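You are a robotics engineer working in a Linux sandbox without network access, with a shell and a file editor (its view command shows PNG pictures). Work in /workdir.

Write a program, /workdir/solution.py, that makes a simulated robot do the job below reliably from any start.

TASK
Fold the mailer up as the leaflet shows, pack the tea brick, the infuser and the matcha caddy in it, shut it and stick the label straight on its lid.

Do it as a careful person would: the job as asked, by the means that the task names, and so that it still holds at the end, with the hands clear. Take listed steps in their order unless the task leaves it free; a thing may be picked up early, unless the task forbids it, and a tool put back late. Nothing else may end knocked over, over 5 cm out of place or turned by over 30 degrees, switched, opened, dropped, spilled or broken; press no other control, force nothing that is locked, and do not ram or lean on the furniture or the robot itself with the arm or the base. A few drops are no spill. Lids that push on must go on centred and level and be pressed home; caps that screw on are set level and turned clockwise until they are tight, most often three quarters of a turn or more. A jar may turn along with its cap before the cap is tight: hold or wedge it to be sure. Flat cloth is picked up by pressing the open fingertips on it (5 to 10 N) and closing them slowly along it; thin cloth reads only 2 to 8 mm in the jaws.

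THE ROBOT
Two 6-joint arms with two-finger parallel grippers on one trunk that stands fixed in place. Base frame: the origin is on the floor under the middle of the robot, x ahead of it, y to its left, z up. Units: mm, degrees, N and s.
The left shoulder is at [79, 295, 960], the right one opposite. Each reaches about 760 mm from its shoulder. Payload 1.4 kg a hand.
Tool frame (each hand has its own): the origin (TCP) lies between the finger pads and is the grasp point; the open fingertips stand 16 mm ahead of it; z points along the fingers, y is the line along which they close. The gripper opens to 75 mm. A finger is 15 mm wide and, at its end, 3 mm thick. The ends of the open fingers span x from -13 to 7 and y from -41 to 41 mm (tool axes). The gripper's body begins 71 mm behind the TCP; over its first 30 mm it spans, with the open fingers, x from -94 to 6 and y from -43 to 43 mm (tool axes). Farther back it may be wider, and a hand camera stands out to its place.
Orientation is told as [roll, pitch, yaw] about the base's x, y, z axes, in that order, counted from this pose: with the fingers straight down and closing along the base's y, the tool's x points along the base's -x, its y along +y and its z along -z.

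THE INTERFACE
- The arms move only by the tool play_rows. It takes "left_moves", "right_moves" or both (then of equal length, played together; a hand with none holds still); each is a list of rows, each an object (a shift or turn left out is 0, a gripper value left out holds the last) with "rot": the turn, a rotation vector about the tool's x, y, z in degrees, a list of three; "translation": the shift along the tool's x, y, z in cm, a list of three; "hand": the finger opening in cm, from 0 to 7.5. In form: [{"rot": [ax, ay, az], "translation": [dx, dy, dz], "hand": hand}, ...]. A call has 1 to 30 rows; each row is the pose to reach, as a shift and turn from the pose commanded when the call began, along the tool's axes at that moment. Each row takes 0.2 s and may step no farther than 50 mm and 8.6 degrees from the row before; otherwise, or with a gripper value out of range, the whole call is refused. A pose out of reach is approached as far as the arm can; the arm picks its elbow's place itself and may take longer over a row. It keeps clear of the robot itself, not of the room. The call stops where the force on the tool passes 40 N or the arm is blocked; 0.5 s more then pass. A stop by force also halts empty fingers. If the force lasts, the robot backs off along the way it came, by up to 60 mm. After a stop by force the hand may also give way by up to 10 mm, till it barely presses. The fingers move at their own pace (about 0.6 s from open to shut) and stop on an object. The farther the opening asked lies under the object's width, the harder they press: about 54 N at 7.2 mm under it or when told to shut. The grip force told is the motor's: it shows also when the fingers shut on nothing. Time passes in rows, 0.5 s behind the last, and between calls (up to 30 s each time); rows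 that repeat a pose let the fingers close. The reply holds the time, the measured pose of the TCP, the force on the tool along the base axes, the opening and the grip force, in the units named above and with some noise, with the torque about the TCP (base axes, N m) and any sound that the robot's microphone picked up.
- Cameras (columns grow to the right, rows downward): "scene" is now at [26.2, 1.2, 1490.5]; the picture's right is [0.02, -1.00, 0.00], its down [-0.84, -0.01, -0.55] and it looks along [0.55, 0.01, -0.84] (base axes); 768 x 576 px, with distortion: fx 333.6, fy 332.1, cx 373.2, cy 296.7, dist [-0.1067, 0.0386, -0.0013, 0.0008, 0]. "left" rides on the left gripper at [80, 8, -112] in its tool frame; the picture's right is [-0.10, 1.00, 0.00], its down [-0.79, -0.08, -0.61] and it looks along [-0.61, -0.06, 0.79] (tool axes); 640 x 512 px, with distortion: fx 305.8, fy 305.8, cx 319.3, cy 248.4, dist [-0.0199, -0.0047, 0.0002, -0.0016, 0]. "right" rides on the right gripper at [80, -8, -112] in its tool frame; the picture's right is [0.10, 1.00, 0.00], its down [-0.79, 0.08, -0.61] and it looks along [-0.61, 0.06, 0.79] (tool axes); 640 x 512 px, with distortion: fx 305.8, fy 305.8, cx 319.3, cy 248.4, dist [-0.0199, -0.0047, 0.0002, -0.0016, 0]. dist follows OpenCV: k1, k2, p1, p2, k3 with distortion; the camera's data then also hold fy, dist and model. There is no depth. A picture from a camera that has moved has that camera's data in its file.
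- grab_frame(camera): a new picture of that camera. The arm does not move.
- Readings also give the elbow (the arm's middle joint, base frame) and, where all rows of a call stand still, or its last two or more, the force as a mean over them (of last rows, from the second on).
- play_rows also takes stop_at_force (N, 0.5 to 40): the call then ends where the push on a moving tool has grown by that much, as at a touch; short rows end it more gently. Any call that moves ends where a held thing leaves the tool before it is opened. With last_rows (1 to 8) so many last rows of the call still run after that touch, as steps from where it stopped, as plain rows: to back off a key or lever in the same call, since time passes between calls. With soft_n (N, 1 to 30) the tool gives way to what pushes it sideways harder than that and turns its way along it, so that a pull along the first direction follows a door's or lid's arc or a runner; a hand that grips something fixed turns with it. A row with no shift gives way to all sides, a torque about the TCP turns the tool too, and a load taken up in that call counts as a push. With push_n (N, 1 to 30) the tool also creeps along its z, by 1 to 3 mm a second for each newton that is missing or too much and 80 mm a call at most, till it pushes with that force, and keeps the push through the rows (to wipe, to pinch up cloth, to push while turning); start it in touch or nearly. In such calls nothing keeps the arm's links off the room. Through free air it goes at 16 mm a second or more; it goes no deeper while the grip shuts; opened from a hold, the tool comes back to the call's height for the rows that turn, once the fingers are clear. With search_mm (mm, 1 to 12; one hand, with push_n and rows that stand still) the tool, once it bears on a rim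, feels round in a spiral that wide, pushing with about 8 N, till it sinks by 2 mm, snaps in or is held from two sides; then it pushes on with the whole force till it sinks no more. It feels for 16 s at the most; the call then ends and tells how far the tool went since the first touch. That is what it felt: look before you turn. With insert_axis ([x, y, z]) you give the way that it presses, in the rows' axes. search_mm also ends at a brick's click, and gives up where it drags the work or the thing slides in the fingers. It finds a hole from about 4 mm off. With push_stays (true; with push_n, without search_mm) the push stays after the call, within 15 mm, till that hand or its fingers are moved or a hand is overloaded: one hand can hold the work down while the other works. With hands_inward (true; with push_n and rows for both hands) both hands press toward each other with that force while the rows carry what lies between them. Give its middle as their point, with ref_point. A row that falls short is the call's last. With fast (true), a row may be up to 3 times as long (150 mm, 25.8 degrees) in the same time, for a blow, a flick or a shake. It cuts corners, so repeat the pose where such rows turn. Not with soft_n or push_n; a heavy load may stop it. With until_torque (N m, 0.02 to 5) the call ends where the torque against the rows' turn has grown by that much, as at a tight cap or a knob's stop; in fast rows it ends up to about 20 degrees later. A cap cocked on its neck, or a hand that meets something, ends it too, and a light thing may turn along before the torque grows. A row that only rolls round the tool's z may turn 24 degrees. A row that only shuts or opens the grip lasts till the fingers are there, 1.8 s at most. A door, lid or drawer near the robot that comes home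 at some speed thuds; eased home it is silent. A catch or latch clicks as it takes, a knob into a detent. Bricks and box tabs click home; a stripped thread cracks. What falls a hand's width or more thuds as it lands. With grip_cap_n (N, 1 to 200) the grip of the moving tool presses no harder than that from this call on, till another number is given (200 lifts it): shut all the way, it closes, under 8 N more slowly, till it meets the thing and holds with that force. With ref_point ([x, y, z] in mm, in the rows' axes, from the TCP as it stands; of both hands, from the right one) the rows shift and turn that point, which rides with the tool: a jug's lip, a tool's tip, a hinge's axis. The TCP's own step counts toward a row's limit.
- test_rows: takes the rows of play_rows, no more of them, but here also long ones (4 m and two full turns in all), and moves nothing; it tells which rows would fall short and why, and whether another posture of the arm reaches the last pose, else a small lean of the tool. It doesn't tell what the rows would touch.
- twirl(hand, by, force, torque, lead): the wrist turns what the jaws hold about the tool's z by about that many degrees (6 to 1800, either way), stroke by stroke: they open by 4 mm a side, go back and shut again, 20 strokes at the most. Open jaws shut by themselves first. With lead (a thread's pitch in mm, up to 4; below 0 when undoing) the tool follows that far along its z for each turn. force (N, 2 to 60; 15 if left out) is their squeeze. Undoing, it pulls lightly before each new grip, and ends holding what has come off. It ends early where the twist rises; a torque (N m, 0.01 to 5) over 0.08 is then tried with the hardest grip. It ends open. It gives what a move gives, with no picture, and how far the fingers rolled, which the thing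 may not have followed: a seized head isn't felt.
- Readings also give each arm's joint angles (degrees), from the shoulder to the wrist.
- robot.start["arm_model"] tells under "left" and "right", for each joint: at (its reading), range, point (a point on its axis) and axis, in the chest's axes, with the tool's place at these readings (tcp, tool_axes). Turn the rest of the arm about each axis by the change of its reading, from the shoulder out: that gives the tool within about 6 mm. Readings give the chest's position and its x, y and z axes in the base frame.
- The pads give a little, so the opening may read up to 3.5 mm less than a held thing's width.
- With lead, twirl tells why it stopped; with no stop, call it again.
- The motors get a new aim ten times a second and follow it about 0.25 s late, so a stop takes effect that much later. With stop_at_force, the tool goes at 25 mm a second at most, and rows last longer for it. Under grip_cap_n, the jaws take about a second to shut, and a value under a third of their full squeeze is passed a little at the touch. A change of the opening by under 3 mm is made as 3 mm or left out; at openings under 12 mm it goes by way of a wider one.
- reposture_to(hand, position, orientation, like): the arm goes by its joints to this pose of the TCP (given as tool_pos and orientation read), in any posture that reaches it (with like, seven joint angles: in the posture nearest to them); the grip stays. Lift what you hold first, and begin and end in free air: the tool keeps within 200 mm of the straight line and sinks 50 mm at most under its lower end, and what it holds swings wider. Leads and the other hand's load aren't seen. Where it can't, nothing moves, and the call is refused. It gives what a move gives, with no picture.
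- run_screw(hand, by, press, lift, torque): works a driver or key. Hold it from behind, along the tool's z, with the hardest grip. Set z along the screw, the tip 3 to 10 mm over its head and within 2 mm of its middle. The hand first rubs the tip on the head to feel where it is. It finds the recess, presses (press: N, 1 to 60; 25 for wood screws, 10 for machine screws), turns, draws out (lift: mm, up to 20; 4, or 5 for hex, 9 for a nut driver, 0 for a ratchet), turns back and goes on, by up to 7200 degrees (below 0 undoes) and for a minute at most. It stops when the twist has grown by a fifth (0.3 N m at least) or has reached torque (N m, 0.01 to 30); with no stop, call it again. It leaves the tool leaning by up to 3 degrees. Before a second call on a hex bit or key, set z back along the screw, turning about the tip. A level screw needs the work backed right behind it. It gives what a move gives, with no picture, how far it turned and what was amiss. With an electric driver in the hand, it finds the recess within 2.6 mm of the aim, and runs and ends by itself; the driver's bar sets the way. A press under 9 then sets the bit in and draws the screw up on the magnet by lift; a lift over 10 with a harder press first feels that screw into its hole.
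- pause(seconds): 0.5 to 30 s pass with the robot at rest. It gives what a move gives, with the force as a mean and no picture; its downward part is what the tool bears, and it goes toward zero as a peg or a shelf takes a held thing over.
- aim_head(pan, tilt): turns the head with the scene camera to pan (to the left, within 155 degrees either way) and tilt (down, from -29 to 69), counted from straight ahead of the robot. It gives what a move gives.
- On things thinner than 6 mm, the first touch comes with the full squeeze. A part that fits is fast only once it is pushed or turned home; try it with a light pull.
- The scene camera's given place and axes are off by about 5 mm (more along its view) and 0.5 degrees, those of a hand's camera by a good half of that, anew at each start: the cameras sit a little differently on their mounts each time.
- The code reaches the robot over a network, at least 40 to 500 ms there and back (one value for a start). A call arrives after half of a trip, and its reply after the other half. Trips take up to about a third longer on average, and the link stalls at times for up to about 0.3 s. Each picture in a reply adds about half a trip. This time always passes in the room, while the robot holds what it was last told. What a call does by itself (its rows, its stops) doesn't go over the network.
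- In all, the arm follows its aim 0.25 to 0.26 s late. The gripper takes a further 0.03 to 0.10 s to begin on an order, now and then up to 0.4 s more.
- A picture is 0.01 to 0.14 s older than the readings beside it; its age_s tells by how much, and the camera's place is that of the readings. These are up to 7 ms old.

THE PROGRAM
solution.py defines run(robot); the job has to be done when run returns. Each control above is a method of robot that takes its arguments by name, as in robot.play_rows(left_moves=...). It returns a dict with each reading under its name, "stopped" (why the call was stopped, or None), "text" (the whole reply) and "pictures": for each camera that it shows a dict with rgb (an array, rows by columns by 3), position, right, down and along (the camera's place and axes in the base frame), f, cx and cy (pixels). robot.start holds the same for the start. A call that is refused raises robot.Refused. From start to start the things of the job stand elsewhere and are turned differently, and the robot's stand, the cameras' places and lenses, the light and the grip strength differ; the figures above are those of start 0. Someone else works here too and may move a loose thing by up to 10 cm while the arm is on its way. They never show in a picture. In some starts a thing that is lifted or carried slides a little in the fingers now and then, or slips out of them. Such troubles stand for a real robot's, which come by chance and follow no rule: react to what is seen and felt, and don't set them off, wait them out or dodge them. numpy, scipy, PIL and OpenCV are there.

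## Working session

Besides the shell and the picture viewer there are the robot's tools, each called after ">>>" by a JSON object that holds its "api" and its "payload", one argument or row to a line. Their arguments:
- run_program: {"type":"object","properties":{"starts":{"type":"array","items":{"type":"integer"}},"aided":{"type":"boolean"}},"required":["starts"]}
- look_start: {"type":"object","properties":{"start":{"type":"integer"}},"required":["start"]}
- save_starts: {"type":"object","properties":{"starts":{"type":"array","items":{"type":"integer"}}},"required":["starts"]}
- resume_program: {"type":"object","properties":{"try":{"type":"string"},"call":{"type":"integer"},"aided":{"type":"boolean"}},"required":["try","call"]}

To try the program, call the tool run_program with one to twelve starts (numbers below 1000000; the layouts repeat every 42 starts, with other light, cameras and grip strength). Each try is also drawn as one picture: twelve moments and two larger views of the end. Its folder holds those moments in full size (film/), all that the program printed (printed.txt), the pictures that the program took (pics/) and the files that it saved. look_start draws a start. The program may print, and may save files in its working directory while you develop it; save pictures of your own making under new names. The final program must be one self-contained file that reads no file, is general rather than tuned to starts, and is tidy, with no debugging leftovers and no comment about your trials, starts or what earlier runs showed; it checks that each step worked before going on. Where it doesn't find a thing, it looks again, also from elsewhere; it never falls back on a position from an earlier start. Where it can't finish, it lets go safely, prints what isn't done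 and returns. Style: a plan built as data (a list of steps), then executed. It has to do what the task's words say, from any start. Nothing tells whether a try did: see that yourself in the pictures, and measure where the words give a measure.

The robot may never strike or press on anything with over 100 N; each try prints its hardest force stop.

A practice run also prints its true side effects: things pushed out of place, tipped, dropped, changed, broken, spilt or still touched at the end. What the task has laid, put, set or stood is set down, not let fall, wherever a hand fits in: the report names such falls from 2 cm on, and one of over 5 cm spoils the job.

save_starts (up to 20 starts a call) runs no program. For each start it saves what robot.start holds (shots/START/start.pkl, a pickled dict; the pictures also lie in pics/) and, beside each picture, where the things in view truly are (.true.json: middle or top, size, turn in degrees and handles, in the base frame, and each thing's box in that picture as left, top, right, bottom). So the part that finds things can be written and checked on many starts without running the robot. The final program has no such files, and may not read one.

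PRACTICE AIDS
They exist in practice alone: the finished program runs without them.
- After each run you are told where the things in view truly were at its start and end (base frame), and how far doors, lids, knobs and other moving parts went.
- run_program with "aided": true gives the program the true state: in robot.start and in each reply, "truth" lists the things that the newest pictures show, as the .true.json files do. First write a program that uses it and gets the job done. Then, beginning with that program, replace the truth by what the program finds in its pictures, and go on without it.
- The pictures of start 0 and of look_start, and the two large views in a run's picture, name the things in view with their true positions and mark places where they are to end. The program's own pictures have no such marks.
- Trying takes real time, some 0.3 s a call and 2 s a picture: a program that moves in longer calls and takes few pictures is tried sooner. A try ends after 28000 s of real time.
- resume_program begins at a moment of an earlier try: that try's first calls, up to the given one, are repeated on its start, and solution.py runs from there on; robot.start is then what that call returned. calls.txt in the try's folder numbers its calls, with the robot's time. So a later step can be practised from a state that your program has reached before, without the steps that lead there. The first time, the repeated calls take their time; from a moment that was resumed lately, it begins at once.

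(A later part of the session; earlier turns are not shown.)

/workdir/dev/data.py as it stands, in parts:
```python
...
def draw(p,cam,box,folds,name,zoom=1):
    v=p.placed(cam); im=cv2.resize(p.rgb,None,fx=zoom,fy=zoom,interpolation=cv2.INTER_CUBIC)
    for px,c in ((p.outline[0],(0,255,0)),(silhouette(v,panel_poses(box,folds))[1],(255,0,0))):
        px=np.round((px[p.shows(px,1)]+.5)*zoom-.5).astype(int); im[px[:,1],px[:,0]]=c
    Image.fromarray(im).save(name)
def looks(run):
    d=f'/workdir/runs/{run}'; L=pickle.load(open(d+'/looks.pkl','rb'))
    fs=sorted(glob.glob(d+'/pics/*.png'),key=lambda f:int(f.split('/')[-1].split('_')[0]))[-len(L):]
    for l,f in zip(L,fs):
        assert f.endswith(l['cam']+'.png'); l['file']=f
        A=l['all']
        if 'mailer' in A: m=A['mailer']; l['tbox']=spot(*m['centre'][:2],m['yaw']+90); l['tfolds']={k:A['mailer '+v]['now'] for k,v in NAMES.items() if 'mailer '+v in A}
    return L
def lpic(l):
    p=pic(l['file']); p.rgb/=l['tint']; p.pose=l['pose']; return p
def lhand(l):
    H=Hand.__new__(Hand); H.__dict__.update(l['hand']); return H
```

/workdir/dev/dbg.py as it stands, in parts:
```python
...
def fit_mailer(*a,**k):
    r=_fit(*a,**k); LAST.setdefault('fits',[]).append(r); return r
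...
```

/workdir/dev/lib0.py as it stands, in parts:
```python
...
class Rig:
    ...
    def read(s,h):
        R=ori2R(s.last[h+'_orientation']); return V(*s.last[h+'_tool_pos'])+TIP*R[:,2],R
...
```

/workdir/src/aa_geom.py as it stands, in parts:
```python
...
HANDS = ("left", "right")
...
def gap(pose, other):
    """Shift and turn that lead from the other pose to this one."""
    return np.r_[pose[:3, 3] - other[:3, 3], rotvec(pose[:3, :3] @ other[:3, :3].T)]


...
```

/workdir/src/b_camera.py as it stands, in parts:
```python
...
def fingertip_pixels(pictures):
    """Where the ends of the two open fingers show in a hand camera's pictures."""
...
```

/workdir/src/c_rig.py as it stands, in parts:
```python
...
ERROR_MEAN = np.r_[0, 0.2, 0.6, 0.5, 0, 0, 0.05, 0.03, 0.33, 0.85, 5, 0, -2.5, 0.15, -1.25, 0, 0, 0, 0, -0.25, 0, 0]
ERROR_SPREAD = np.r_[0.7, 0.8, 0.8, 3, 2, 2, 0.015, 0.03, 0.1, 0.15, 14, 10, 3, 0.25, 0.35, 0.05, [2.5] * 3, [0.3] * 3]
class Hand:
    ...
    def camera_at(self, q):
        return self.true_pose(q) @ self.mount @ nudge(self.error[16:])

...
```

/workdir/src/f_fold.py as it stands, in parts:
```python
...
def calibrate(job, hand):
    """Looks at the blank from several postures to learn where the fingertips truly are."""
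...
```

```bash
cd /workdir && cat src/h_pack.py src/i_label.py src/z_plan.py
```

```text
# ---------------------------------------------------------------- packing

# name: width in the jaws, spin and roll of the hand over the mailer, and the fingertips' way down into it
GOODS = {"tea brick": (46, 0, 11, [(0, -30, 78), (0, -38, 20), (0, -51, 16), (0, -51, 11)]),
         "infuser": (44, 90, 7, [(-10, 12, 80), (-16, 9, 18), (-19, 1, 14), (-19, 1, 10)]),
         "matcha caddy": (55, 90, -15, [(6, 44, 82), (14, 47, 46), (19, 47, 22), (20, 40, 19), (20, 40, 14.5)])}


def lean_lid_back(job):
    def lid(angle, **more):
        return to(carry(panel_pose("lid", {"back": 89, "lid": angle}), (190, 55, CARD + 2)), lean(-45, 20, 0), **more)

    clamp(job, "left", 33)
    carry_to(job, "left", job.between_things(25, 190, 195), 0)
    job.expected = {"lid": -18}
    job.move("right", [lid(25, grip=0), lid(0), lid(-40, push=(1.5, 0, -1), speed=80), At(rows=10), lid(-10, push=0), lid(20)])
    unclamp(job, "left")


def is_packed(job, name):
    job.inspect()
    place, score = seek_thing(job.rig.look("scene"), name, job.box @ frame(CARD * Z), 70)
    return score > 0.4 and (np.abs(carry(inverse(job.box), place[:3, 3])) < (38, 68, 9)).all()


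def pack(job, name):
    width, spin, roll, way = GOODS[name]
    arm, place = job.hands["left"], job.find("left", name)
    grasp = max((place @ frame(axes=turn(Z * heading)) @ to((0, 0, 7), lean(-25, 0, 0)).pose
                 for heading in range(0, 360, 180 if THINGS[name][2] else 10)), key=lambda pose: joint_room("left", pose))
    job.rig.move({"left": [At(frame(50 * Z) @ grasp), At(grasp, speed=80)]})
    job.rig.move({"left": [At(grip=width - 9)]})
    require(abs(arm.opening - width + 1.5) < 4, f"the {name} is not in the fingers")
    job.taken["left"] = grasp
    job.rig.move({"left": [At(frame(36 * Z) @ grasp, speed=80)]})
    job.sight(["right"])
    axes = turn(-Z * spin) @ turn(-X * roll) @ lean(-25, 0, 0)
    job.move("left", [to((-15, 150, 50), turn(Z * spin / 4) @ axes), to((-15, 145, 82), turn(Z * spin / 4) @ axes), to(way[0], axes)])
    require(arm.opening > width - 5.5, f"the {name} has slipped out")
    job.move("left", [to(point, axes) for point in way[1:]], speed=60)
    require(gap(arm.pose, arm.goal)[2] < 10, f"the {name} does not go down to the floor")
    job.move("left", [At(grip=width + 6)])
    del job.taken["left"]
    job.move("left", [job.shifted("left", (-5, 8, 70), speed=80), job.shifted("left", (-20, 100, 100))])


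# ---------------------------------------------------------------- shutting the lid


def crease_flap(job, hand, name, point, slant, bent, eased):
    """Takes a flap of the lid by its edge and leads lid and flap to two pairs of angles in turn."""
    def held(lid, angle, out=0):
        return by_edge(panel_pose(name, {"back": 89, "lid": lid, name: angle}), point, slant, out)

    flap = name.replace("left", hand)
    job.folds.setdefault(flap, 0)
    clamp(job, OTHER[hand], 33)
    job.sight([hand])
    first, job.expected = (job.folds["lid"], job.folds[flap]), {"lid": -14, flap: eased[1]}
    near = held(*first)
    near.pose[:3, :3] = held(first[0], max(first[1], 12)).pose[:3, :3]
    job.move(hand, [At(near.pose @ frame(-60 * Z), 45, speed=220), near, At(grip=0, rows=5)])
    require(job.hands[hand].opening > 0.5, f"the {flap} is not in the fingers")
    for start, end, rows in ((first, bent, 15), (bent, eased, 1)):
        job.move(hand, [held(*angles) for angles in np.linspace(start, end, 5)[1:]] + [At(rows=rows)], speed=90)
    job.move(hand, [At(grip=30)])
    job.move(hand, [held(*eased, 60)])


def fold_wing(job, hand):
    """Bends a wing halfway, then squeezes it against the lid so that it stays square to it."""
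    def astride(v, behind, ahead, **more):
        middle = panel_pose("lid", {"back": 89, "lid": -14}) @ frame((ahead - behind) / 2 * Z)
        return by_edge(middle, (172, v), 35, grip=ahead + behind, **more)

    crease_flap(job, hand, "left wing", (183, 113), 33, (-28, 112), (-14, 60))
    job.expected[f"{hand} wing"] = 94
    job.move(hand, [astride(135, 20, 29, speed=150), astride(105, 20, 29, speed=150), astride(76, 18, 29), astride(60, 7, 24),
                    astride(50, 7, 15), astride(47, 7, 6.5), At(rows=25)], speed=50)
    job.move(hand, [astride(50, 12, 55, rows=4)])
    job.move(hand, [astride(135, 12, 55)])
    unclamp(job, OTHER[hand])


def fold_tuck(job):
    crease_flap(job, "left", "tuck", (245, 42), 49, (-45, 110), (-5, 58))
    unclamp(job, "right")


def wings_in(job):
    """Presses on the tuck flap beside its crease, slowly, since a quick or level push would shove the mailer away."""
    def ridge(lid, **more):
        return to(carry(panel_pose("tuck", {**job.folds, "lid": lid}), (229, 0, 0)), lean(-3, 35, 0), **more)

    lid, job.expected = job.folds["lid"], {"lid": 42}
    job.move("left", [At(frame((0, v, 20)) @ ridge(lid).pose, 0, speed=220) for v in (130, 0)] + [ridge(lid)], speed=60)
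    job.move("left", [ridge(angle, push=-1.5 * Z) for angle in np.linspace(lid, 72, 6)[1:]] + [At(rows=15)], speed=15)
    job.move("left", [ridge(45, push=0), ridge(25), At(frame((0, 130, 10)) @ ridge(25).pose)])


def tuck_in(job):
    """With one finger planted behind the mailer, bends the tuck flap under and leads it behind the front wall."""
    def flap(lid, tuck, off=0, **more):
        def point(lid, tuck):
            return carry(panel_pose("tuck", {"back": 90, "lid": lid, "tuck": tuck}), (242, -35, -1 - off))

        levers = np.degrees([point(lid + 1, tuck), point(lid, tuck + 1)] - point(lid, tuck))
        force = np.linalg.pinv(levers) @ (4 * (lid - 25), 2.2 * (tuck - 60))
        return to(point(lid, tuck), lean(-35, 25, 90), -15, grip=30, push=0 if off else force, **more)

    behind, now, job.expected = lean(-3, 50, 0), (job.folds["lid"], job.folds["tuck"]), {"lid": 72, "tuck": 100}
    job.move("right", [to((80, 140, 90), behind, grip=0, speed=220), to((72, 25, 20), behind), to((62, 22, 0), behind, speed=30), At(push=-12 * Z)])
    job.move("left", [flap(*now, off=50, speed=220), flap(*now, off=2)], speed=40)
    for rows in (((42, 68), (47, 100), (52, 115)), ((62, 115),), ((75, 108),)):
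        job.braced("left", [flap(*row) for row in rows], speed=40)
    job.braced("left", [At(push=0, rows=2)])
    job.move("left", [At(grip=45)])
    job.move("left", [job.shifted("left", (-25, 15, 35))])
    job.move("right", [At(push=0, rows=3), to((72, 25, 20), behind), to((80, 140, 90), behind)])


def press_lid(job):
    above, job.expected = lean(-10, 25, 90), {"lid": 90, "tuck": 90}
    job.move("left", [to((-30, 0, 140), above, grip=0), to((-22, 0, 90), above), to((-30, 0, 57), above, push=-3 * Z, speed=40),
                      At(push=-8 * Z), At(rows=20)])
    job.move("left", [At(push=0, rows=2), to((-42, 30, 110), above)])


# ---------------------------------------------------------------- the label

LID_TOP = 56.0
LABEL_SPOT = vec(1.5, -20, LID_TOP)


def pinch(tilt, slant, roll=0):
    """Axes of the right hand with one finger above the other, pointing along x and down by the tilt."""
    return turn(Y * tilt) @ turn(Z * slant) @ np.column_stack([-Y, -Z, X]) @ turn(Z * roll)


def take_label(job):
    """Lifts the label's free end with the lower finger, pinches it and peels it off. Returns its slant in the fingers."""
    def under(way, x, z, opening):
        return At(label @ frame((x - 43, 0, z), pinch(*way)) @ frame((2, -opening / 2, 13)), opening)

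    def merit(way):
        room = min(joint_room("right", under(way, x, z, 44).pose) for x, z in ((0, -5), (32, 105)))
        return min(room, 12) - np.abs(vec(*way) - (45, 0, 0)).sum() / 15

    label = job.find("right", "label")
    way = max(itertools.product((40, 45, 50, 55, 60), (-15, -10, -5, 0, 5, 10), (0, 10, 20, 30)), key=merit)
    job.rig.move({"right": [At(grip=44)]})
    job.rig.swing("right", under(way, -22, 45, 44).pose)
    job.rig.move({"right": [under(way, -15, 15, 44), under(way, -5, -5, 44), under(way, 0, -3, 44)]}, speed=50)
    job.rig.move({"right": [under(way, 2, 20, 44)]}, speed=30)
    job.rig.move({"right": [under(way, 2, 20, opening) for opening in (36, 28, 20, 13, 0)] + [At(rows=2)]})
    job.taken["right"] = under(way, 0, 3, 0).pose
    job.rig.move({"right": [under(way, 12, 55, 0), under(way, 32, 105, 0)]}, speed=40)
    require(job.hands["right"].opening > 0.1, "the label is not in the fingers")
    return way[1]


def stick_label(job):
    def lay(tilt, angle, up=0, back=0):
        tip = LABEL_SPOT + vec(43 - back - 74 * cos(angle), slant / 2, up + 74 * sin(angle))
        return At(job.box @ frame(tip, pinch(tilt, slant)) @ frame(-X))

    def dab(u, force):
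        point, axes = LABEL_SPOT + u * X, lean(10, 45, 0)
        return [to(point + 14 * Z, axes, push=0), to(point, axes, speed=30), At(push=-force * Z, rows=3)]

    slant = take_label(job)
    job.sight(["left"])
    job.rig.move({"right": [lay(50, 54, 50), lay(50, 54, 8)]})
    job.rig.move({"right": [lay(50, 54, -1), lay(45, 35), lay(40, 12)]}, speed=30)
    del job.taken["right"]
    job.move("left", [to((30, 60, 130), lean(10, 45, 0), grip=0), *dab(29, 4)])
    job.rig.move({"right": [At(grip=14)]})
    job.rig.move({"right": [lay(40, 10, 0, 30)]}, speed=30)
    job.rig.move({"right": [lay(45, 10, 40, 50), At(frame(-120 * Y) @ lay(60, 10, 70, 30).pose)]})
    job.move("left", [At(push=0), *dab(29, 0)[:1], *dab(0, 6), At(push=0), *dab(0, 0)[:1], *dab(-29, 6), At(push=0), to((-20, 30, 120), lean(10, 45, 0))])


def is_labelled(job):
    job.inspect()
    place, score = seek_thing(job.rig.look("scene"), "label", job.box @ frame(LABEL_SPOT), 60)
    return score > 0.5 and (np.abs(gap(place, job.box @ frame(LABEL_SPOT))) < (12, 25, 1, 1, 1, 6)).all()


# ---------------------------------------------------------------- the plan


def folded(least):
    """A check: each of these creases is seen to stand at its angle or beyond."""
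    def check(job, *_):
        job.inspect()
        return all(job.folds.get(name, 0) / angle >= 1 for name, angle in least.items())

    return check


# Each step: what it is for, what does it, what tells that it is done, and the details given to both.
PLAN = [
    ("find the things", survey, is_surveyed),
    ("slide the blank within reach", slide_blank, is_in_reach),
    *((f"calibrate the {hand} arm", calibrate, is_calibrated, hand) for hand in HANDS),
    ("prise the front wall off the table", prise_front, folded({"front": 15})),
    ("lift the lid off the table", lift_lid, folded({"back": 30})),
    ("make room in front of the blank", slide_blank, is_in_reach),
    ("fold the front wall up", crease_front, folded({"front": 60})),
    ("keep the blank within reach", slide_blank, is_in_reach),
    ("fold the back wall up", crease_back, folded({"back": 87})),
    *((f"roll the {hand} wall over its ears", fold_side, is_locked, hand) for hand in HANDS),
    ("lean the lid back", lean_lid_back, folded({"lid": -10})),
    *((f"pack the {name}", pack, is_packed, name) for name in GOODS),
    *((f"fold the {hand} wing", fold_wing, folded({f"{hand} wing": 83}), hand) for hand in HANDS[::-1]),
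    ("fold the tuck flap", fold_tuck, folded({"tuck": 48})),
    ("lead the wings inside the walls", wings_in, folded({"lid": 27, "left wing": 78, "right wing": 78})),
    ("lead the tuck flap behind the front wall", tuck_in, folded({"lid": 60, "tuck": 88})),
    ("press the lid home", press_lid, folded({"lid": 87})),
    ("stick the label on", stick_label, is_labelled),
]
ATTEMPTS = 5


def carry_out(job, title, action, check, *details):
    """Tries a step till its check passes, backing off after each trouble. Tells whether it worked."""
    def guarded(function):
        try:
            return function(job, *details)
        except troubles as trouble:
            print(f"Trouble trying to {title}: {trouble}")
        for _ in range(ATTEMPTS):
            with contextlib.suppress(*troubles):
                return job.withdraw()

    troubles = Trouble, job.rig.robot.Refused
    for _ in range(ATTEMPTS):
        guarded(action)
        if guarded(check):
            return True
    return False


def run(robot):
    job = Job(Rig(robot))
    left_over = list(itertools.dropwhile(lambda step: carry_out(job, *step), PLAN))
    if left_over:
        print("Not done:", "; ".join(title for title, *_ in left_over))
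    else:
        print("The mailer is packed, shut and labelled.")
```

```bash
cd /workdir && cat dev/dbg.py dev/e.py dev/mk.sh dev/s dev/l dev/sub.py dev/data.py; ls dev; ls runs | tail -20
```

```text
import time,pickle,os,sys,traceback,base64
np.set_printoptions(precision=1,suppress=True,linewidth=170)
NAMES={'front':'front wall','back':'back wall','lid':'lid','tuck':'tuck flap',**{f'{s} {a}':f'{s} {b}' for s in HANDS for a,b in (('front ear','front ear'),('back ear','back ear'),('outer','outer wall'),('top','wall top'),('inner','inner wall'),('wing','lid wing'))}}
def N(v,d=0): return '('+','.join(f'{x:.{d}f}'.replace('-0','0') if round(x,d)==0 else f'{x:.{d}f}' for x in np.ravel(v))+')'
def xyw(b): return N([b[0,3],b[1,3],atan(b[1,0],b[0,0])])
def ab(k): return 'tilt' if k=='base' else ''.join(w[0] for w in k.split())
class Spy:
    def __init__(s,robot,n=0):
        s._r=robot; s.start=robot.start; s.Refused=robot.Refused; s.n=n; s.T={t['name']:t for t in robot.start.get('truth',[])}; s.t0=time.time(); s.all=dict(s.T); s.fresh={}
    def __getattr__(s,name):
        def f(**k):
            try: r=getattr(s._r,name)(**k)
            except s.Refused as e: print('   REFUSED',name,str(e)[:200]); raise
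            s.n+=1
            if name=='grab_frame':
                s.T={t['name']:t for t in r.get('truth',[])}; s.all.update(s.T); s.fresh.update(s.T); s.derive()
            else:
                s.fresh={}
                extra=[l[:150] for l in r['text'].split('\n') if not l.startswith(('t:','left_','right_','chest','head','left joints','right joints','stops so far'))]
                if extra: print('   NOTE',s.n,extra)
            return r
        return f
    def box(s):
        m=s.all['mailer']; return on_table(*m['centre'][:2],m['yaw']+90)
    def derive(s):
        if 'mailer' not in s.all: return
        T=s.fresh; I=inverse(s.box())
        def put(n,v):
            if 'axis' not in T.get('mailer '+n,{}): T['mailer '+n]=s.all['mailer '+n]=dict(now=v)
        for h,sg in SIDE.items():
            for w,k in (('back',1),('front',-1)):
                t=T.get(f'mailer {h} {w} ear')
                if t: a=I[:3,:3]@t['axis']*sg; put(w+' wall',(atan(k*a[2],a[0])+60)%360-60)
            t=T.get(f'mailer {h} lid wing')
            if t:
                a=I[:3,:3]@t['axis']*sg; p=carry(I,t['pivot'])-53*a; put('back wall',atan(p[2]-1.4,p[0]-55.5)); put('lid',(atan(a[2],a[0])+60)%360-60-T['mailer back wall']['now'])
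    def folds(s): return {k:s.fresh['mailer '+n]['now'] for k,n in NAMES.items() if 'mailer '+n in s.fresh}
LOOKS=[]; PEEK=[]; LAST={}
_look=Rig.look
def look(g,c):
    p=_look(g,c); H=g.hands.get(c)
    LOOKS.append(dict(n=g.robot.n,cam=c,pose=p.pose,tint=g.tints[c],hand=H and dict(H.__dict__),box=JOB.box,folds=dict(JOB.folds),expected=dict(JOB.expected),locked=set(JOB.locked),T=dict(g.robot.fresh),all=dict(g.robot.all),by=where()))
    return p
Rig.look=look
def where():
    st=[x for x in traceback.extract_stack() if x.filename.endswith('solution.py')]; names=[x.name for x in st]
    return '>'.join(n for n in names[max([i for i,n in enumerate(names) if n in('step','go')],default=0)+1:] if n not in ('where','look','move','spy_move','peek','sight','spy_sight','<listcomp>'))
_fit=fit_mailer
def fit_mailer(*a,**k):
    r=_fit(*a,**k); LAST.setdefault('fits',[]).append(r); return r
_sight=Job.sight
def spy_sight(j,*a,**k):
    LAST['fits']=[]
    try: return _sight(j,*a,**k)
    finally:
        f,u,sh=max(LAST['fits'],key=lambda r:(r[0]['box'] is j.box,r[0]['support'])); R=j.rig.robot; T=R.folds()
        print(f'  {R.n} sight',N(np.array(sh)*100),xyw(f['box']),'d'+N(gap(f['box'],R.box())[[0,1,5]]) if 'mailer' in R.fresh else '',
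              ' '.join(f"{ab(k)}={f[k]:.0f}"+(f"/{T[k]:.0f}" if k in T and abs(T[k]-f[k])>1.5 else '' if k in T else '?') for k in j.folds if k not in j.locked and k in f),
              ' '.join(f'!{ab(k)}={v:.0f}' for k,v in T.items() if abs(v-j.folds.get(k,0))>4 and (k not in j.folds or (k in j.locked and abs(v-j.folds[k])>12))))
Job.sight=spy_sight
def keep(j): 
    g=j.rig; pickle.dump(dict(n=g.robot.n,t=g.reply['t'],hands={h:H.__dict__ for h,H in g.hands.items()},all=g.robot.all,rig=dict(tints=g.tints,head_error=g.head_error),job={k:v for k,v in j.__dict__.items() if k not in('rig','hands')}),open(f'state_{g.robot.n}.pkl','wb'))
def peek(j,tag='',cams=('scene','left','right')):
    I=inverse(j.box); g=j.rig
    for c in cams: g.look(c)
    R=g.robot
    print('    ',R.n,tag,' '.join(f"{h[0]}{N((I@H.pose)[:3,3])}d{N(I[:3,:3]@gap(H.pose,H.goal)[:3])}F{N(I[:3,:3]@H.force)}g{H.opening}" for h,H in g.hands.items() if h in SHOW),
       ' '.join(f'{ab(k)}={v:.0f}' for k,v in R.folds().items() if (abs(v-j.folds[k])>12 if k in j.locked or (k.endswith('outer') and k.replace('outer','inner') in j.locked) else abs(v)>3)),'box'+N(gap(R.box(),j.box)[[0,1,5]]) if 'mailer' in R.fresh else ''); keep(j)
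_move=Rig.move
def spy_move(g,paths,*a,**k):
    _move(g,paths,*a,**k); w=where()
    for key,cams in PEEK:
        if key in w and 'inspect' not in w and 'stand_back' not in w: peek(JOB,w.split('>')[-1],[c for c in cams if c!='hand']+(list(paths)[:1] if 'hand' in cams else [])); break
Rig.move=spy_move
def step(j,title,action,check,*args):
    def step(j,*args):
        keep(j); print(f"[{j.rig.robot.n}] t={j.rig.reply['t']:.0f}",action.__name__,*args[:2]); pickle.dump(LOOKS,open('looks.pkl','wb'))
        try: action(j,*args)
        except Trouble as e:
            print('TROUBLE',j.rig.robot.n,[(x.name,x.line[:60]) for x in traceback.extract_tb(e.__traceback__) if x.name not in ('step','require','move','play','spy_move','spy_play','spy_sight')][-2:]); peek(j,'after'); raise
    if RETRY: require(carry_out(j,title,step,check,*args),'given up')
    else: step(j,*args); require(check(j,*args),'check')
_seek=seek_thing
def seek_thing(p,name,*a):
    q,s=_seek(p,name,*a); R=JOB.rig.robot; t=R.fresh.get(name); o=''
    if t and 'mailer' in R.all:
        W=JOB.box@inverse(R.box()); o='d'+N(np.r_[(q[:3,3]-carry(W,t['centre']))[:2],((atan(q[1,0],q[0,0])-t['yaw']+(name!='label')*90)%180-90)*bool(THINGS[name][2])])+' at'+N(np.r_[carry(inverse(R.box()),t['centre']),(t.get('yaw',0)-R.all['mailer']['yaw']+45)%90-45,t.get('tilt',0)])
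    if 'survey' not in where(): print(f'  {R.n} seek',name,f'{s:.2f}',o)
    return q,s
RETRY=True; SHOW=set(HANDS)
def steps(j,a,b=None):
    for s in PLAN[a:b]: step(j,*s)
def run(robot):
    global JOB
    sys.stdout=open('log.txt','w',1); robot=Spy(robot); g=Rig(robot); JOB=j=Job(g)
    if STATES and g.reply['t']>1:
        S=min((pickle.loads(base64.b64decode(x)) for x in STATES),key=lambda S:abs(S.get('t',g.reply['t'])-g.reply['t'])+sum(np.abs(gap(S['hands'][h]['reading'],g.hands[h].reading)).sum() for h in HANDS)); robot.n+=S['n']; robot.all={**S['all'],**robot.T}
        for h in HANDS: g.hands[h].__dict__.update(S['hands'][h])
        g.__dict__.update(S['rig']); j.__dict__.update(S['job']); g.take(g.reply)
    try: go(j); keep(j); print(f"[{robot.n}] t={g.reply['t']:.0f} END")
    except Trouble as e: print('STOP',robot.n,e)
    except BaseException: print('\n'.join(l[:160] for l in traceback.format_exc(limit=-3).split('\n') if l.strip(' ~^')))
    pickle.dump(LOOKS,open('looks.pkl','wb'))
def hands(j,tag=''):
    I=inverse(j.box); print('    ',j.rig.robot.n,tag,' '.join(f"{h[0]}{N((I@H.pose)[:3,3])}d{N(I[:3,:3]@gap(H.pose,H.goal)[:3])}P{N(I[:3,:3]@H.push)}F{N(I[:3,:3]@H.force)}g{H.opening}" for h,H in j.hands.items() if h in SHOW))
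SPLIT={}
_play=Rig.play
def spy_play(g,rows,options):
    w=where(); n=[v for k,v in SPLIT.items() if k in w and 'stand_back' not in w and 'inspect' not in w]
    if not n: return _play(g,rows,options)
    r=_play(g,{h:s[:n[0]] for h,s in rows.items()},options); (peek(JOB,'',SPLIT['cams']) if 'cams' in SPLIT else hands(JOB)); return r
Rig.play=spy_play
ATTEMPTS=3
PEEK=[('take_label',('right',))]
def go(j): steps(j,0)
# usage: mk.sh [run/call ...]
cd /workdir; (cat src/*.py; echo "STATES=["; for a in "$@"; do echo "'$(base64 -w0 runs/${a%/*}/state_${a#*/}.pkl)',"; done; echo "]"; cat dev/dbg.py dev/e.py) > solution.py; python3 -m py_compile solution.py
#!/bin/sh
# short view of the last run: step names, troubles
cd /workdir; n=${1:-$(ls runs | tail -1 | cut -d_ -f1)}; for d in runs/${n}_*; do echo "== $d"; awk '/^\[/{printf "%s%s ", $1, $3} /^(Trouble|STOP|Traceback|[A-Za-z]*Error)/{print ""; sub(/Trouble trying to [^:]*:/,"  !"); print substr($0,1,110)}' $d/log.txt; echo; done
#!/bin/sh
cd /workdir; n=$(ls runs | tail -1 | cut -d_ -f1); for d in runs/${n}_*; do echo "== $d"; cat $d/log.txt | tail -${1:-200}; done
def sub(f,*pairs):
    import glob
    f=glob.glob(f'/workdir/src/{f}*')[0] if '/' not in f else '/workdir/'+f; s=open(f).read()
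    for a,b in zip(pairs[::2],pairs[1::2]):
        assert s.count(a)==1,(s.count(a),a); s=s.replace(a,b)
    open(f,'w').write(s)
def func(f,text):
    """replaces the function or method that text defines"""
    import glob,re
    f=glob.glob(f'/workdir/src/{f}*')[0]; s=open(f).read(); text=text.strip('\n'); ind,name=re.match(r'( *)def (\w+)',text).groups()
    m=re.search(rf'^{ind}def {name}\(.*\n(?:(?:{ind} .*)?\n)*',s,re.M); old=m.group(0); tail=len(old)-len(old.rstrip('\n'))
    open(f,'w').write(s[:m.start()]+text+'\n'*tail+s[m.end():])
exec(open('/workdir/dev/all.py').read())
import os,time
from PIL import Image
NAMES={'front':'front wall','back':'back wall','lid':'lid','tuck':'tuck flap',**{f'{s} {a}':f'{s} {b}' for s in HANDS for a,b in (('front ear','front ear'),('back ear','back ear'),('outer','outer wall'),('top','wall top'),('inner','inner wall'),('wing','lid wing'))}}
def spot(x,y,yaw): return frame((x,y,TABLE),turn(Z*yaw))
def pic(f):
    d=json.load(open(f[:-4]+'.json')); d['rgb']=np.array(Image.open(f).convert('RGB')); p=Picture(d); p.file=f; p.cam=f[:-4].split('_')[-1]; return p
def groups(run):
    """yields (call, pictures, box, folds, hands) at each saved state"""
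    d=f'/workdir/runs/{run}'; calls={int(l.split()[0]):l.split()[3] for l in open(d+'/calls.txt') if l[0].isdigit()}
    fs=sorted(glob.glob(d+'/pics/*.png'),key=lambda f:int(f.split('/')[-1].split('_')[0])); G=[n for n,c in calls.items() if c=='grab_frame']
    M=dict(zip(G[::-1],fs[::-1]))
    for n in sorted(M):
        if not os.path.exists(f'{d}/state_{n}.pkl'): continue
        S=pickle.load(open(f'{d}/state_{n}.pkl','rb')); A=S['all']; P={}; k=n; H={}
        for h in HANDS: H[h]=Hand.__new__(Hand); H[h].__dict__.update(S['hands'][h])
        while k in M:
            p=pic(M[k]); k-=1
            if p.cam in H: p.pose=H[p.cam].camera
            P.setdefault(p.cam,p)
        m=A['mailer']
        if m['tilt']<2: yield n,P,spot(*m['centre'][:2],m['yaw']+90),{k:A['mailer '+v]['now'] for k,v in NAMES.items() if 'mailer '+v in A},H
def draw(p,cam,box,folds,name,zoom=1):
    v=p.placed(cam); im=cv2.resize(p.rgb,None,fx=zoom,fy=zoom,interpolation=cv2.INTER_CUBIC)
    for px,c in ((p.outline[0],(0,255,0)),(silhouette(v,panel_poses(box,folds))[1],(255,0,0))):
        px=np.round((px[p.shows(px,1)]+.5)*zoom-.5).astype(int); im[px[:,1],px[:,0]]=c
    Image.fromarray(im).save(name)
def looks(run):
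    d=f'/workdir/runs/{run}'; L=pickle.load(open(d+'/looks.pkl','rb'))
    fs=sorted(glob.glob(d+'/pics/*.png'),key=lambda f:int(f.split('/')[-1].split('_')[0]))[-len(L):]
    for l,f in zip(L,fs):
        assert f.endswith(l['cam']+'.png'); l['file']=f
        A=l['all']
        if 'mailer' in A: m=A['mailer']; l['tbox']=spot(*m['centre'][:2],m['yaw']+90); l['tfolds']={k:A['mailer '+v]['now'] for k,v in NAMES.items() if 'mailer '+v in A}
    return L
def lpic(l):
    p=pic(l['file']); p.rgb/=l['tint']; p.pose=l['pose']; return p
def lhand(l):
    H=Hand.__new__(Hand); H.__dict__.update(l['hand']); return H
all.py
base.py
cal.py
calfit.pkl
cam.py
data.py
dbg.py
dbg_old.py
e.py
fake.py
fit.py
kin.py
l
label_073.py
lay.py
lib0.py
mk.sh
model.py
mont.py
opt.py
room.py
s
s1.py
sub.py
t1.py
t10.py
t11.py
t12.py
t13.py
t14.py
t15.py
t16.py
t17.py
t18.py
t19.py
t2.py
t20.py
t21.py
t22.py
t23.py
t24.py
t25.py
t26.py
t27.py
t28.py
t3.py
t4.py
t5.py
t6.py
t7.py
t8.py
t9.py
v1.py
v2.py
v3.py
v4.py
v5.py
089_start0
089_start14
089_start3
089_start5
089_start6
089_start9
090_start0
091_start0
092_start0
093_start0
094_start0
095_start0
096_start1
096_start10
096_start11
096_start2
096_start4
096_start6
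096_start7
096_start8
```

```bash
cd /workdir && for s in 1 2 11; do echo "== $s"; cat runs/096_start$s/log.txt | cut -c1-260; ls runs/096_start$s; done
```

```text
== 1
[0] t=0 survey
[5] t=2 slide_blank
  10 sight (78) (416,-25,16) d(-7,-10,0)  
[10] t=15 calibrate left
  28 sight (78) (416,-24,16) d(-7,-9,0)  
[28] t=40 calibrate right
  46 sight (78) (416,-24,16) d(-7,-9,0)  
[46] t=67 calibrate right
  64 sight (79) (416,-24,16) d(-7,-9,0)  
[64] t=92 calibrate right
  82 sight (78) (416,-24,16) d(-7,-9,0)  
STOP 82 given up
calls.txt
film
film.png
log.txt
looks.pkl
pics
printed.txt
solution.py
state_0.pkl
state_10.pkl
state_28.pkl
state_46.pkl
state_5.pkl
state_64.pkl
== 2
[0] t=0 survey
[5] t=2 slide_blank
  10 sight (91) (430,-21,17) d(-6,-4,0)  
[10] t=15 calibrate left
  28 sight (92) (430,-20,17) d(-6,-3,0)  
[28] t=39 calibrate right
  46 sight (91) (431,-20,17) d(-5,-3,0)  
[46] t=64 calibrate right
  64 sight (91) (431,-20,17) d(-5,-3,0)  
[64] t=88 calibrate right
  82 sight (91) (431,-20,17) d(-5,-3,0)  
STOP 82 given up
calls.txt
film
film.png
log.txt
looks.pkl
pics
printed.txt
solution.py
state_0.pkl
state_10.pkl
state_28.pkl
state_46.pkl
state_5.pkl
state_64.pkl
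== 11
[0] t=0 survey
[5] t=4 slide_blank
  10 sight (85) (439,35,15) d(-4,-7,0)  
[10] t=18 slide_blank
  15 sight (87) (435,27,20) d(-4,-7,0)  
[15] t=31 calibrate left
  33 sight (88) (435,27,20) d(-4,-7,0)  
[33] t=56 calibrate left
  51 sight (87) (435,27,20) d(-4,-7,0)  
[51] t=82 calibrate left
  69 sight (87) (435,27,20) d(-4,-7,0)  
STOP 69 given up
calls.txt
film
film.png
log.txt
looks.pkl
pics
printed.txt
solution.py
state_0.pkl
state_10.pkl
state_15.pkl
state_33.pkl
state_5.pkl
state_51.pkl
```

```bash
cd /workdir && cat dev/all.py; cat > dev/c1.py <<'E'
import sys
exec(open('/workdir/dev/data.py').read())
np.set_printoptions(precision=1,suppress=True,linewidth=170)
def cal(run,hand,k=0,show=False):
    L=[l for l in looks(run) if l['by']=='calibrate' and l['cam']==hand][8*k:8*k+8]
    if len(L)<8: return
    arm=lhand(L[0]); arm.error=ERROR_MEAN.copy(); box=L[0]['box']
    views=[(lhand(l).settled,lpic(l)) for l in L]
    tips=fingertip_pixels([p for _,p in views]); sightings=[]; sh=[]
    for i,(angles,picture) in enumerate(views):
        picture.pose=arm.camera_at(angles)
        found,unsure,shares=fit_mailer([picture],box,{},{picture:(20,20,20,6,6,6)})
        sh.append(shares[0])
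        if show:
            p=picture; rgb=p.rgb; p.outline; p.rgb=np.uint8(np.clip(rgb,0,255)); draw(p,found[picture],box,{},f'/tmp/c{i}.png'); p.rgb=rgb
            print(i,gap(found[picture],picture.pose))
        if shares[0]>0.55:
            sightings.append((angles,found[picture],unsure[picture])); arm.calibrate(sightings,picture,tips)
    print(run,hand,'shares',np.int32(np.array(sh)*100),'mis',arm.misfits,'tips',tips.ravel()); print('     x',(arm.error-ERROR_MEAN)/ERROR_SPREAD)
if __name__=='__main__':
    if len(sys.argv)>2: cal(sys.argv[1],sys.argv[2],0,True)
    else:
        for s in (1,2,11,4,6,7,8,10):
            for h in HANDS: cal(f'096_start{s}',h)
E
python3 dev/c1.py
```

```text
import glob,pickle,sys,json
for f in sorted(glob.glob('/workdir/src/*.py'))+['/workdir/dev/model.py']: exec(compile(open(f).read(),f,'exec'))
np.set_printoptions(precision=1,suppress=True,linewidth=170)
096_start1 left shares [80 90 86 69 88 87 98 85] mis [1.9 2.2 0.7 1.6 1.1 1.8 1.2 1.4] tips [234.7 218.1 392.8 204.8]
     x [-1.2 -0.  -0.8  1.2  0.5  0.4 -0.2  0.3  0.1 -0.1  0.6 -0.8 -0.4 -0.2  1.2 -0.1  0.6  0.1 -1.7 -0.1  0.7  0.6]
096_start1 right shares [0 0 0 0 0 0 0 0] mis [] tips [236.9 200.7 401.7 215.7]
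     x [0. 0. 0. 0. 0. 0. 0. 0. 0. 0. 0. 0. 0. 0. 0. 0. 0. 0. 0. 0. 0. 0.]
096_start2 left shares [86 89 92 70 92 85 98 90] mis [1.7 1.5 1.4 1.4 1.6 0.7 0.9 1.8] tips [232.4 211.2 398.5 197.6]
     x [-0.4 -0.1 -0.6 -0.8  0.2 -0.2  0.1  0.5 -0.  -0.1 -1.2 -0.3  0.7 -0.2  0.3 -0.   0.5  1.3  1.1  0.5  0.4  0. ]
096_start2 right shares [ 0  0  0 12  0  0  0  0] mis [] tips [236.1 202.7 403.6 216.8]
     x [0. 0. 0. 0. 0. 0. 0. 0. 0. 0. 0. 0. 0. 0. 0. 0. 0. 0. 0. 0. 0. 0.]
096_start11 left shares [ 0  0 20 14  0 24  0 19] mis [] tips [240.4 222.4 405.  209.4]
     x [0. 0. 0. 0. 0. 0. 0. 0. 0. 0. 0. 0. 0. 0. 0. 0. 0. 0. 0. 0. 0. 0.]
096_start4 left shares [83 94 89 77 91 80 98 88] mis [2.9 1.9 1.  1.2 1.4 1.2 1.  1.4] tips [238.7 223.2 396.8 210.5]
     x [-0.3 -0.1  0.1  0.9 -0.  -0.7 -0.2  0.1  0.3 -0.3  1.4  0.4  0.3 -1.   0.5 -0.   0.2 -1.6 -2.1 -0.1  0.1 -0.1]
096_start4 right shares [86 83 84 65 93 87 95 94] mis [3.5 2.6 2.5 3.  3.4 1.9 1.6 2.1] tips [240.3 207.9 407.2 222.2]
     x [-1.3 -0.2 -0.5 -1.5  1.8 -0.2 -0.4 -0.2  0.3  0.1 -1.  -0.3  1.  -0.2  1.2 -0.1 -0.8 -1.4  1.2  0.6 -0.6 -0.1]
096_start6 left shares [83 94 81 64 94 81 99 91] mis [1.6 1.3 1.6 1.9 3.8 1.3 1.4 2.3] tips [242.8 220.3 402.6 207.7]
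     x [ 0.5  0.4 -1.  -0.2 -0.4 -0.9 -0.1 -0.1  0.2 -0.1  0.   0.3  0.2 -0.4  0.   0.  -0.7 -0.4 -0.9  0.5 -0.9 -0.7]
096_start6 right shares [84 89 84 66 82 82 87 89] mis [2.8 2.7 2.2 3.3 2.3 2.1 2.5 1.6] tips [237.9 210.9 400.9 224.5]
     x [-0.2 -0.9 -0.  -0.4  0.7  2.2  0.5  0.4 -0.2  0.5  0.3 -0.2  0.2 -0.4  1.6 -0.   0.  -1.8 -0.4  0.2 -0.6 -0.8]
096_start7 left shares [81 92 83 73 86 67 98 89] mis [3.2 1.5 1.2 1.1 2.5 0.8 0.9 2. ] tips [236.8 216.4 409.9 202.2]
     x [-0.5  0.1 -0.5  0.3  0.9  0.2 -0.8  0.5  0.2 -0.2  0.   0.2  0.4 -1.2  0.7 -0.  -0.5 -0.1  3.3 -0.1 -0.8 -0.1]
096_start7 right shares [89 82 84 70 80 83 97 82] mis [2.9 2.7 1.9 3.7 2.8 1.5 3.3 2.3] tips [240.3 203.7 404.9 217.7]
     x [ 0.3 -0.2  0.4  0.9  0.  -0.7 -0.5 -0.5 -0.3 -0.1  0.8  0.7 -1.  -0.6 -0.4  0.  -0.4 -0.4  0.8  0.3 -1.   0.1]
096_start8 left shares [87 95 88 69 93 81 98 93] mis [1.4 1.2 1.7 1.8 3.1 0.9 0.8 2.1] tips [239.4 217.  400.  203.4]
     x [ 0.3 -0.6 -0.7 -0.4  0.1 -1.  -0.4  0.8  0.2  0.  -0.4  0.1  0.5 -0.4  1.7  0.  -0.2 -0.  -0.7  0.  -0.1  0.2]
096_start8 right shares [90 79 70 72 79 82 90 86] mis [1.8 3.9 2.5 3.  2.3 2.6 3.1 1.6] tips [230.8 201.2 398.  215.8]
     x [ 0.1 -0.4 -0.1  0.2  0.4  0.1 -0.5  0.4 -0.5  0.2  0.5 -0.  -0.3 -0.6  1.   0.   0.6 -0.3  1.2  0.1  0.5 -0.1]
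096_start10 left shares [88 86 81 72 86 85 99 86] mis [1.3 1.5 0.9 2.6 1.5 1.3 0.9 2. ] tips [237.3 215.4 396.8 201.3]
     x [ 0.4 -0.1 -1.1 -1.  -0.3  0.2 -0.3  0.3  0.1 -0.1 -1.4 -0.4  0.5 -0.6  1.1  0.   0.2  0.1 -1.3 -0.   0.5  0.9]
096_start10 right shares [82 73 74 65 89 85 92 79] mis [3.6 5.2 3.3 2.  3.3 2.3 2.  2.3] tips [238.3 202.3 403.6 216. ]
     x [-0.3  0.   0.  -0.9  0.2 -1.1 -0.7 -0.2  0.4 -0.  -1.  -0.2  0.4 -0.1 -0.2 -0.  -0.4 -0.   0.9  1.   0.3  0.3]
```

```bash
cd /workdir && python3 dev/c1.py 096_start1 right; cat dev/mont.py | head -30; python3 - <<'E'
exec(open('/workdir/dev/data.py').read())
for s in (1,2,11,4,6,7,8,10):
    L=looks(f'096_start{s}')[:3]
    print(s,[(l['cam'],l['tint'].round(2).tolist()) for l in L], L[0]['file'])
E
python3 dev/mont.py 3 1500 runs/096_start1/pics/00[0-9]_{left,right}.png
```

```text
0 [0. 0. 0. 0. 0. 0.]
1 [0. 0. 0. 0. 0. 0.]
2 [0. 0. 0. 0. 0. 0.]
3 [0. 0. 0. 0. 0. 0.]
4 [0. 0. 0. 0. 0. 0.]
5 [0. 0. 0. 0. 0. 0.]
6 [0. 0. 0. 0. 0. 0.]
7 [0. 0. 0. 0. 0. 0.]
096_start1 right shares [0 0 0 0 0 0 0 0] mis [] tips [236.9 200.7 401.7 215.7]
     x [0. 0. 0. 0. 0. 0. 0. 0. 0. 0. 0. 0. 0. 0. 0. 0. 0. 0. 0. 0. 0. 0.]
import sys
from PIL import Image, ImageDraw
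# usage: mont.py cols width [crop=l,t,r,b] files...
cols=int(sys.argv[1]); w=int(sys.argv[2]); fs=sys.argv[3:]; crop=None
if fs[0].startswith('crop='): crop=tuple(map(int,fs[0][5:].split(','))); fs=fs[1:]
ims=[]
for f in fs:
    a=Image.open(f).convert('RGB')
    if a.size==(640,512): a=a.rotate(180).crop((0,100,640,512))
    elif crop: a=a.crop(crop)
    a=a.resize((w,int(a.size[1]*w/a.size[0])),Image.LANCZOS); ImageDraw.Draw(a).text((3,3),f.split('/')[-1][:-4],fill=(255,255,0)); ims.append(a)
h=max(a.size[1] for a in ims)
im=Image.new('RGB',(cols*w,h*((len(ims)+cols-1)//cols)))
for i,a in enumerate(ims): im.paste(a,((i%cols)*w,(i//cols)*h))
im.save('/tmp/a.png')
1 [('left', [0.9599999785423279, 1.0299999713897705, 1.0099999904632568]), ('right', [1.1699999570846558, 1.0199999809265137, 0.8100000023841858]), ('scene', [0.9700000286102295, 1.0199999809265137, 1.0])] /workdir/runs/096_start1/pics/003_left.png
2 [('left', [1.0099999904632568, 1.0099999904632568, 0.9800000190734863]), ('right', [1.0800000429153442, 1.0099999904632568, 0.8999999761581421]), ('scene', [0.9800000190734863, 1.0299999713897705, 0.9900000095367432])] /workdir/runs/096_start2/pics/003_left.png
11 [('left', [1.149999976158142, 1.0, 0.8500000238418579]), ('right', [0.9900000095367432, 1.0299999713897705, 0.9800000190734863]), ('scene', [1.0099999904632568, 1.0199999809265137, 0.9700000286102295])] /workdir/runs/096_start11/pics/003_left.png
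4 [('left', [0.9800000190734863, 1.0299999713897705, 0.9900000095367432]), ('right', [0.9900000095367432, 1.0199999809265137, 0.9900000095367432]), ('scene', [1.0, 1.0199999809265137, 0.9800000190734863])] /workdir/runs/096_start4/pics/003_left.png
6 [('left', [0.9900000095367432, 1.0299999713897705, 0.9800000190734863]), ('right', [0.9700000286102295, 1.0299999713897705, 1.0]), ('scene', [0.9800000190734863, 1.0299999713897705, 0.9900000095367432])] /workdir/runs/096_start6/pics/003_left.png
7 [('left', [0.9399999976158142, 1.0, 1.059999942779541]), ('right', [0.9900000095367432, 1.0, 1.0]), ('scene', [0.9599999785423279, 1.0, 1.0399999618530273])] /workdir/runs/096_start7/pics/003_left.png
8 [('left', [1.0, 1.0299999713897705, 0.9599999785423279]), ('right', [1.0199999809265137, 1.0299999713897705, 0.949999988079071]), ('scene', [1.0099999904632568, 1.0299999713897705, 0.9599999785423279])] /workdir/runs/096_start8/pics/003_left.png
10 [('left', [0.949999988079071, 1.0199999809265137, 1.0299999713897705]), ('right', [1.059999942779541, 0.9700000286102295, 0.9599999785423279]), ('scene', [0.9700000286102295, 1.0099999904632568, 1.0199999809265137])] /workdir/runs/096_start10/pics/003_left.png
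```

```bash
cd /workdir && python3 dev/mont.py 3 480 runs/096_start1/pics/004_right.png runs/096_start2/pics/004_right.png runs/096_start11/pics/003_left.png runs/096_start1/pics/005_scene.png runs/096_start2/pics/005_scene.png runs/096_start11/pics/005_scene.png
```

```text
(no output)
```

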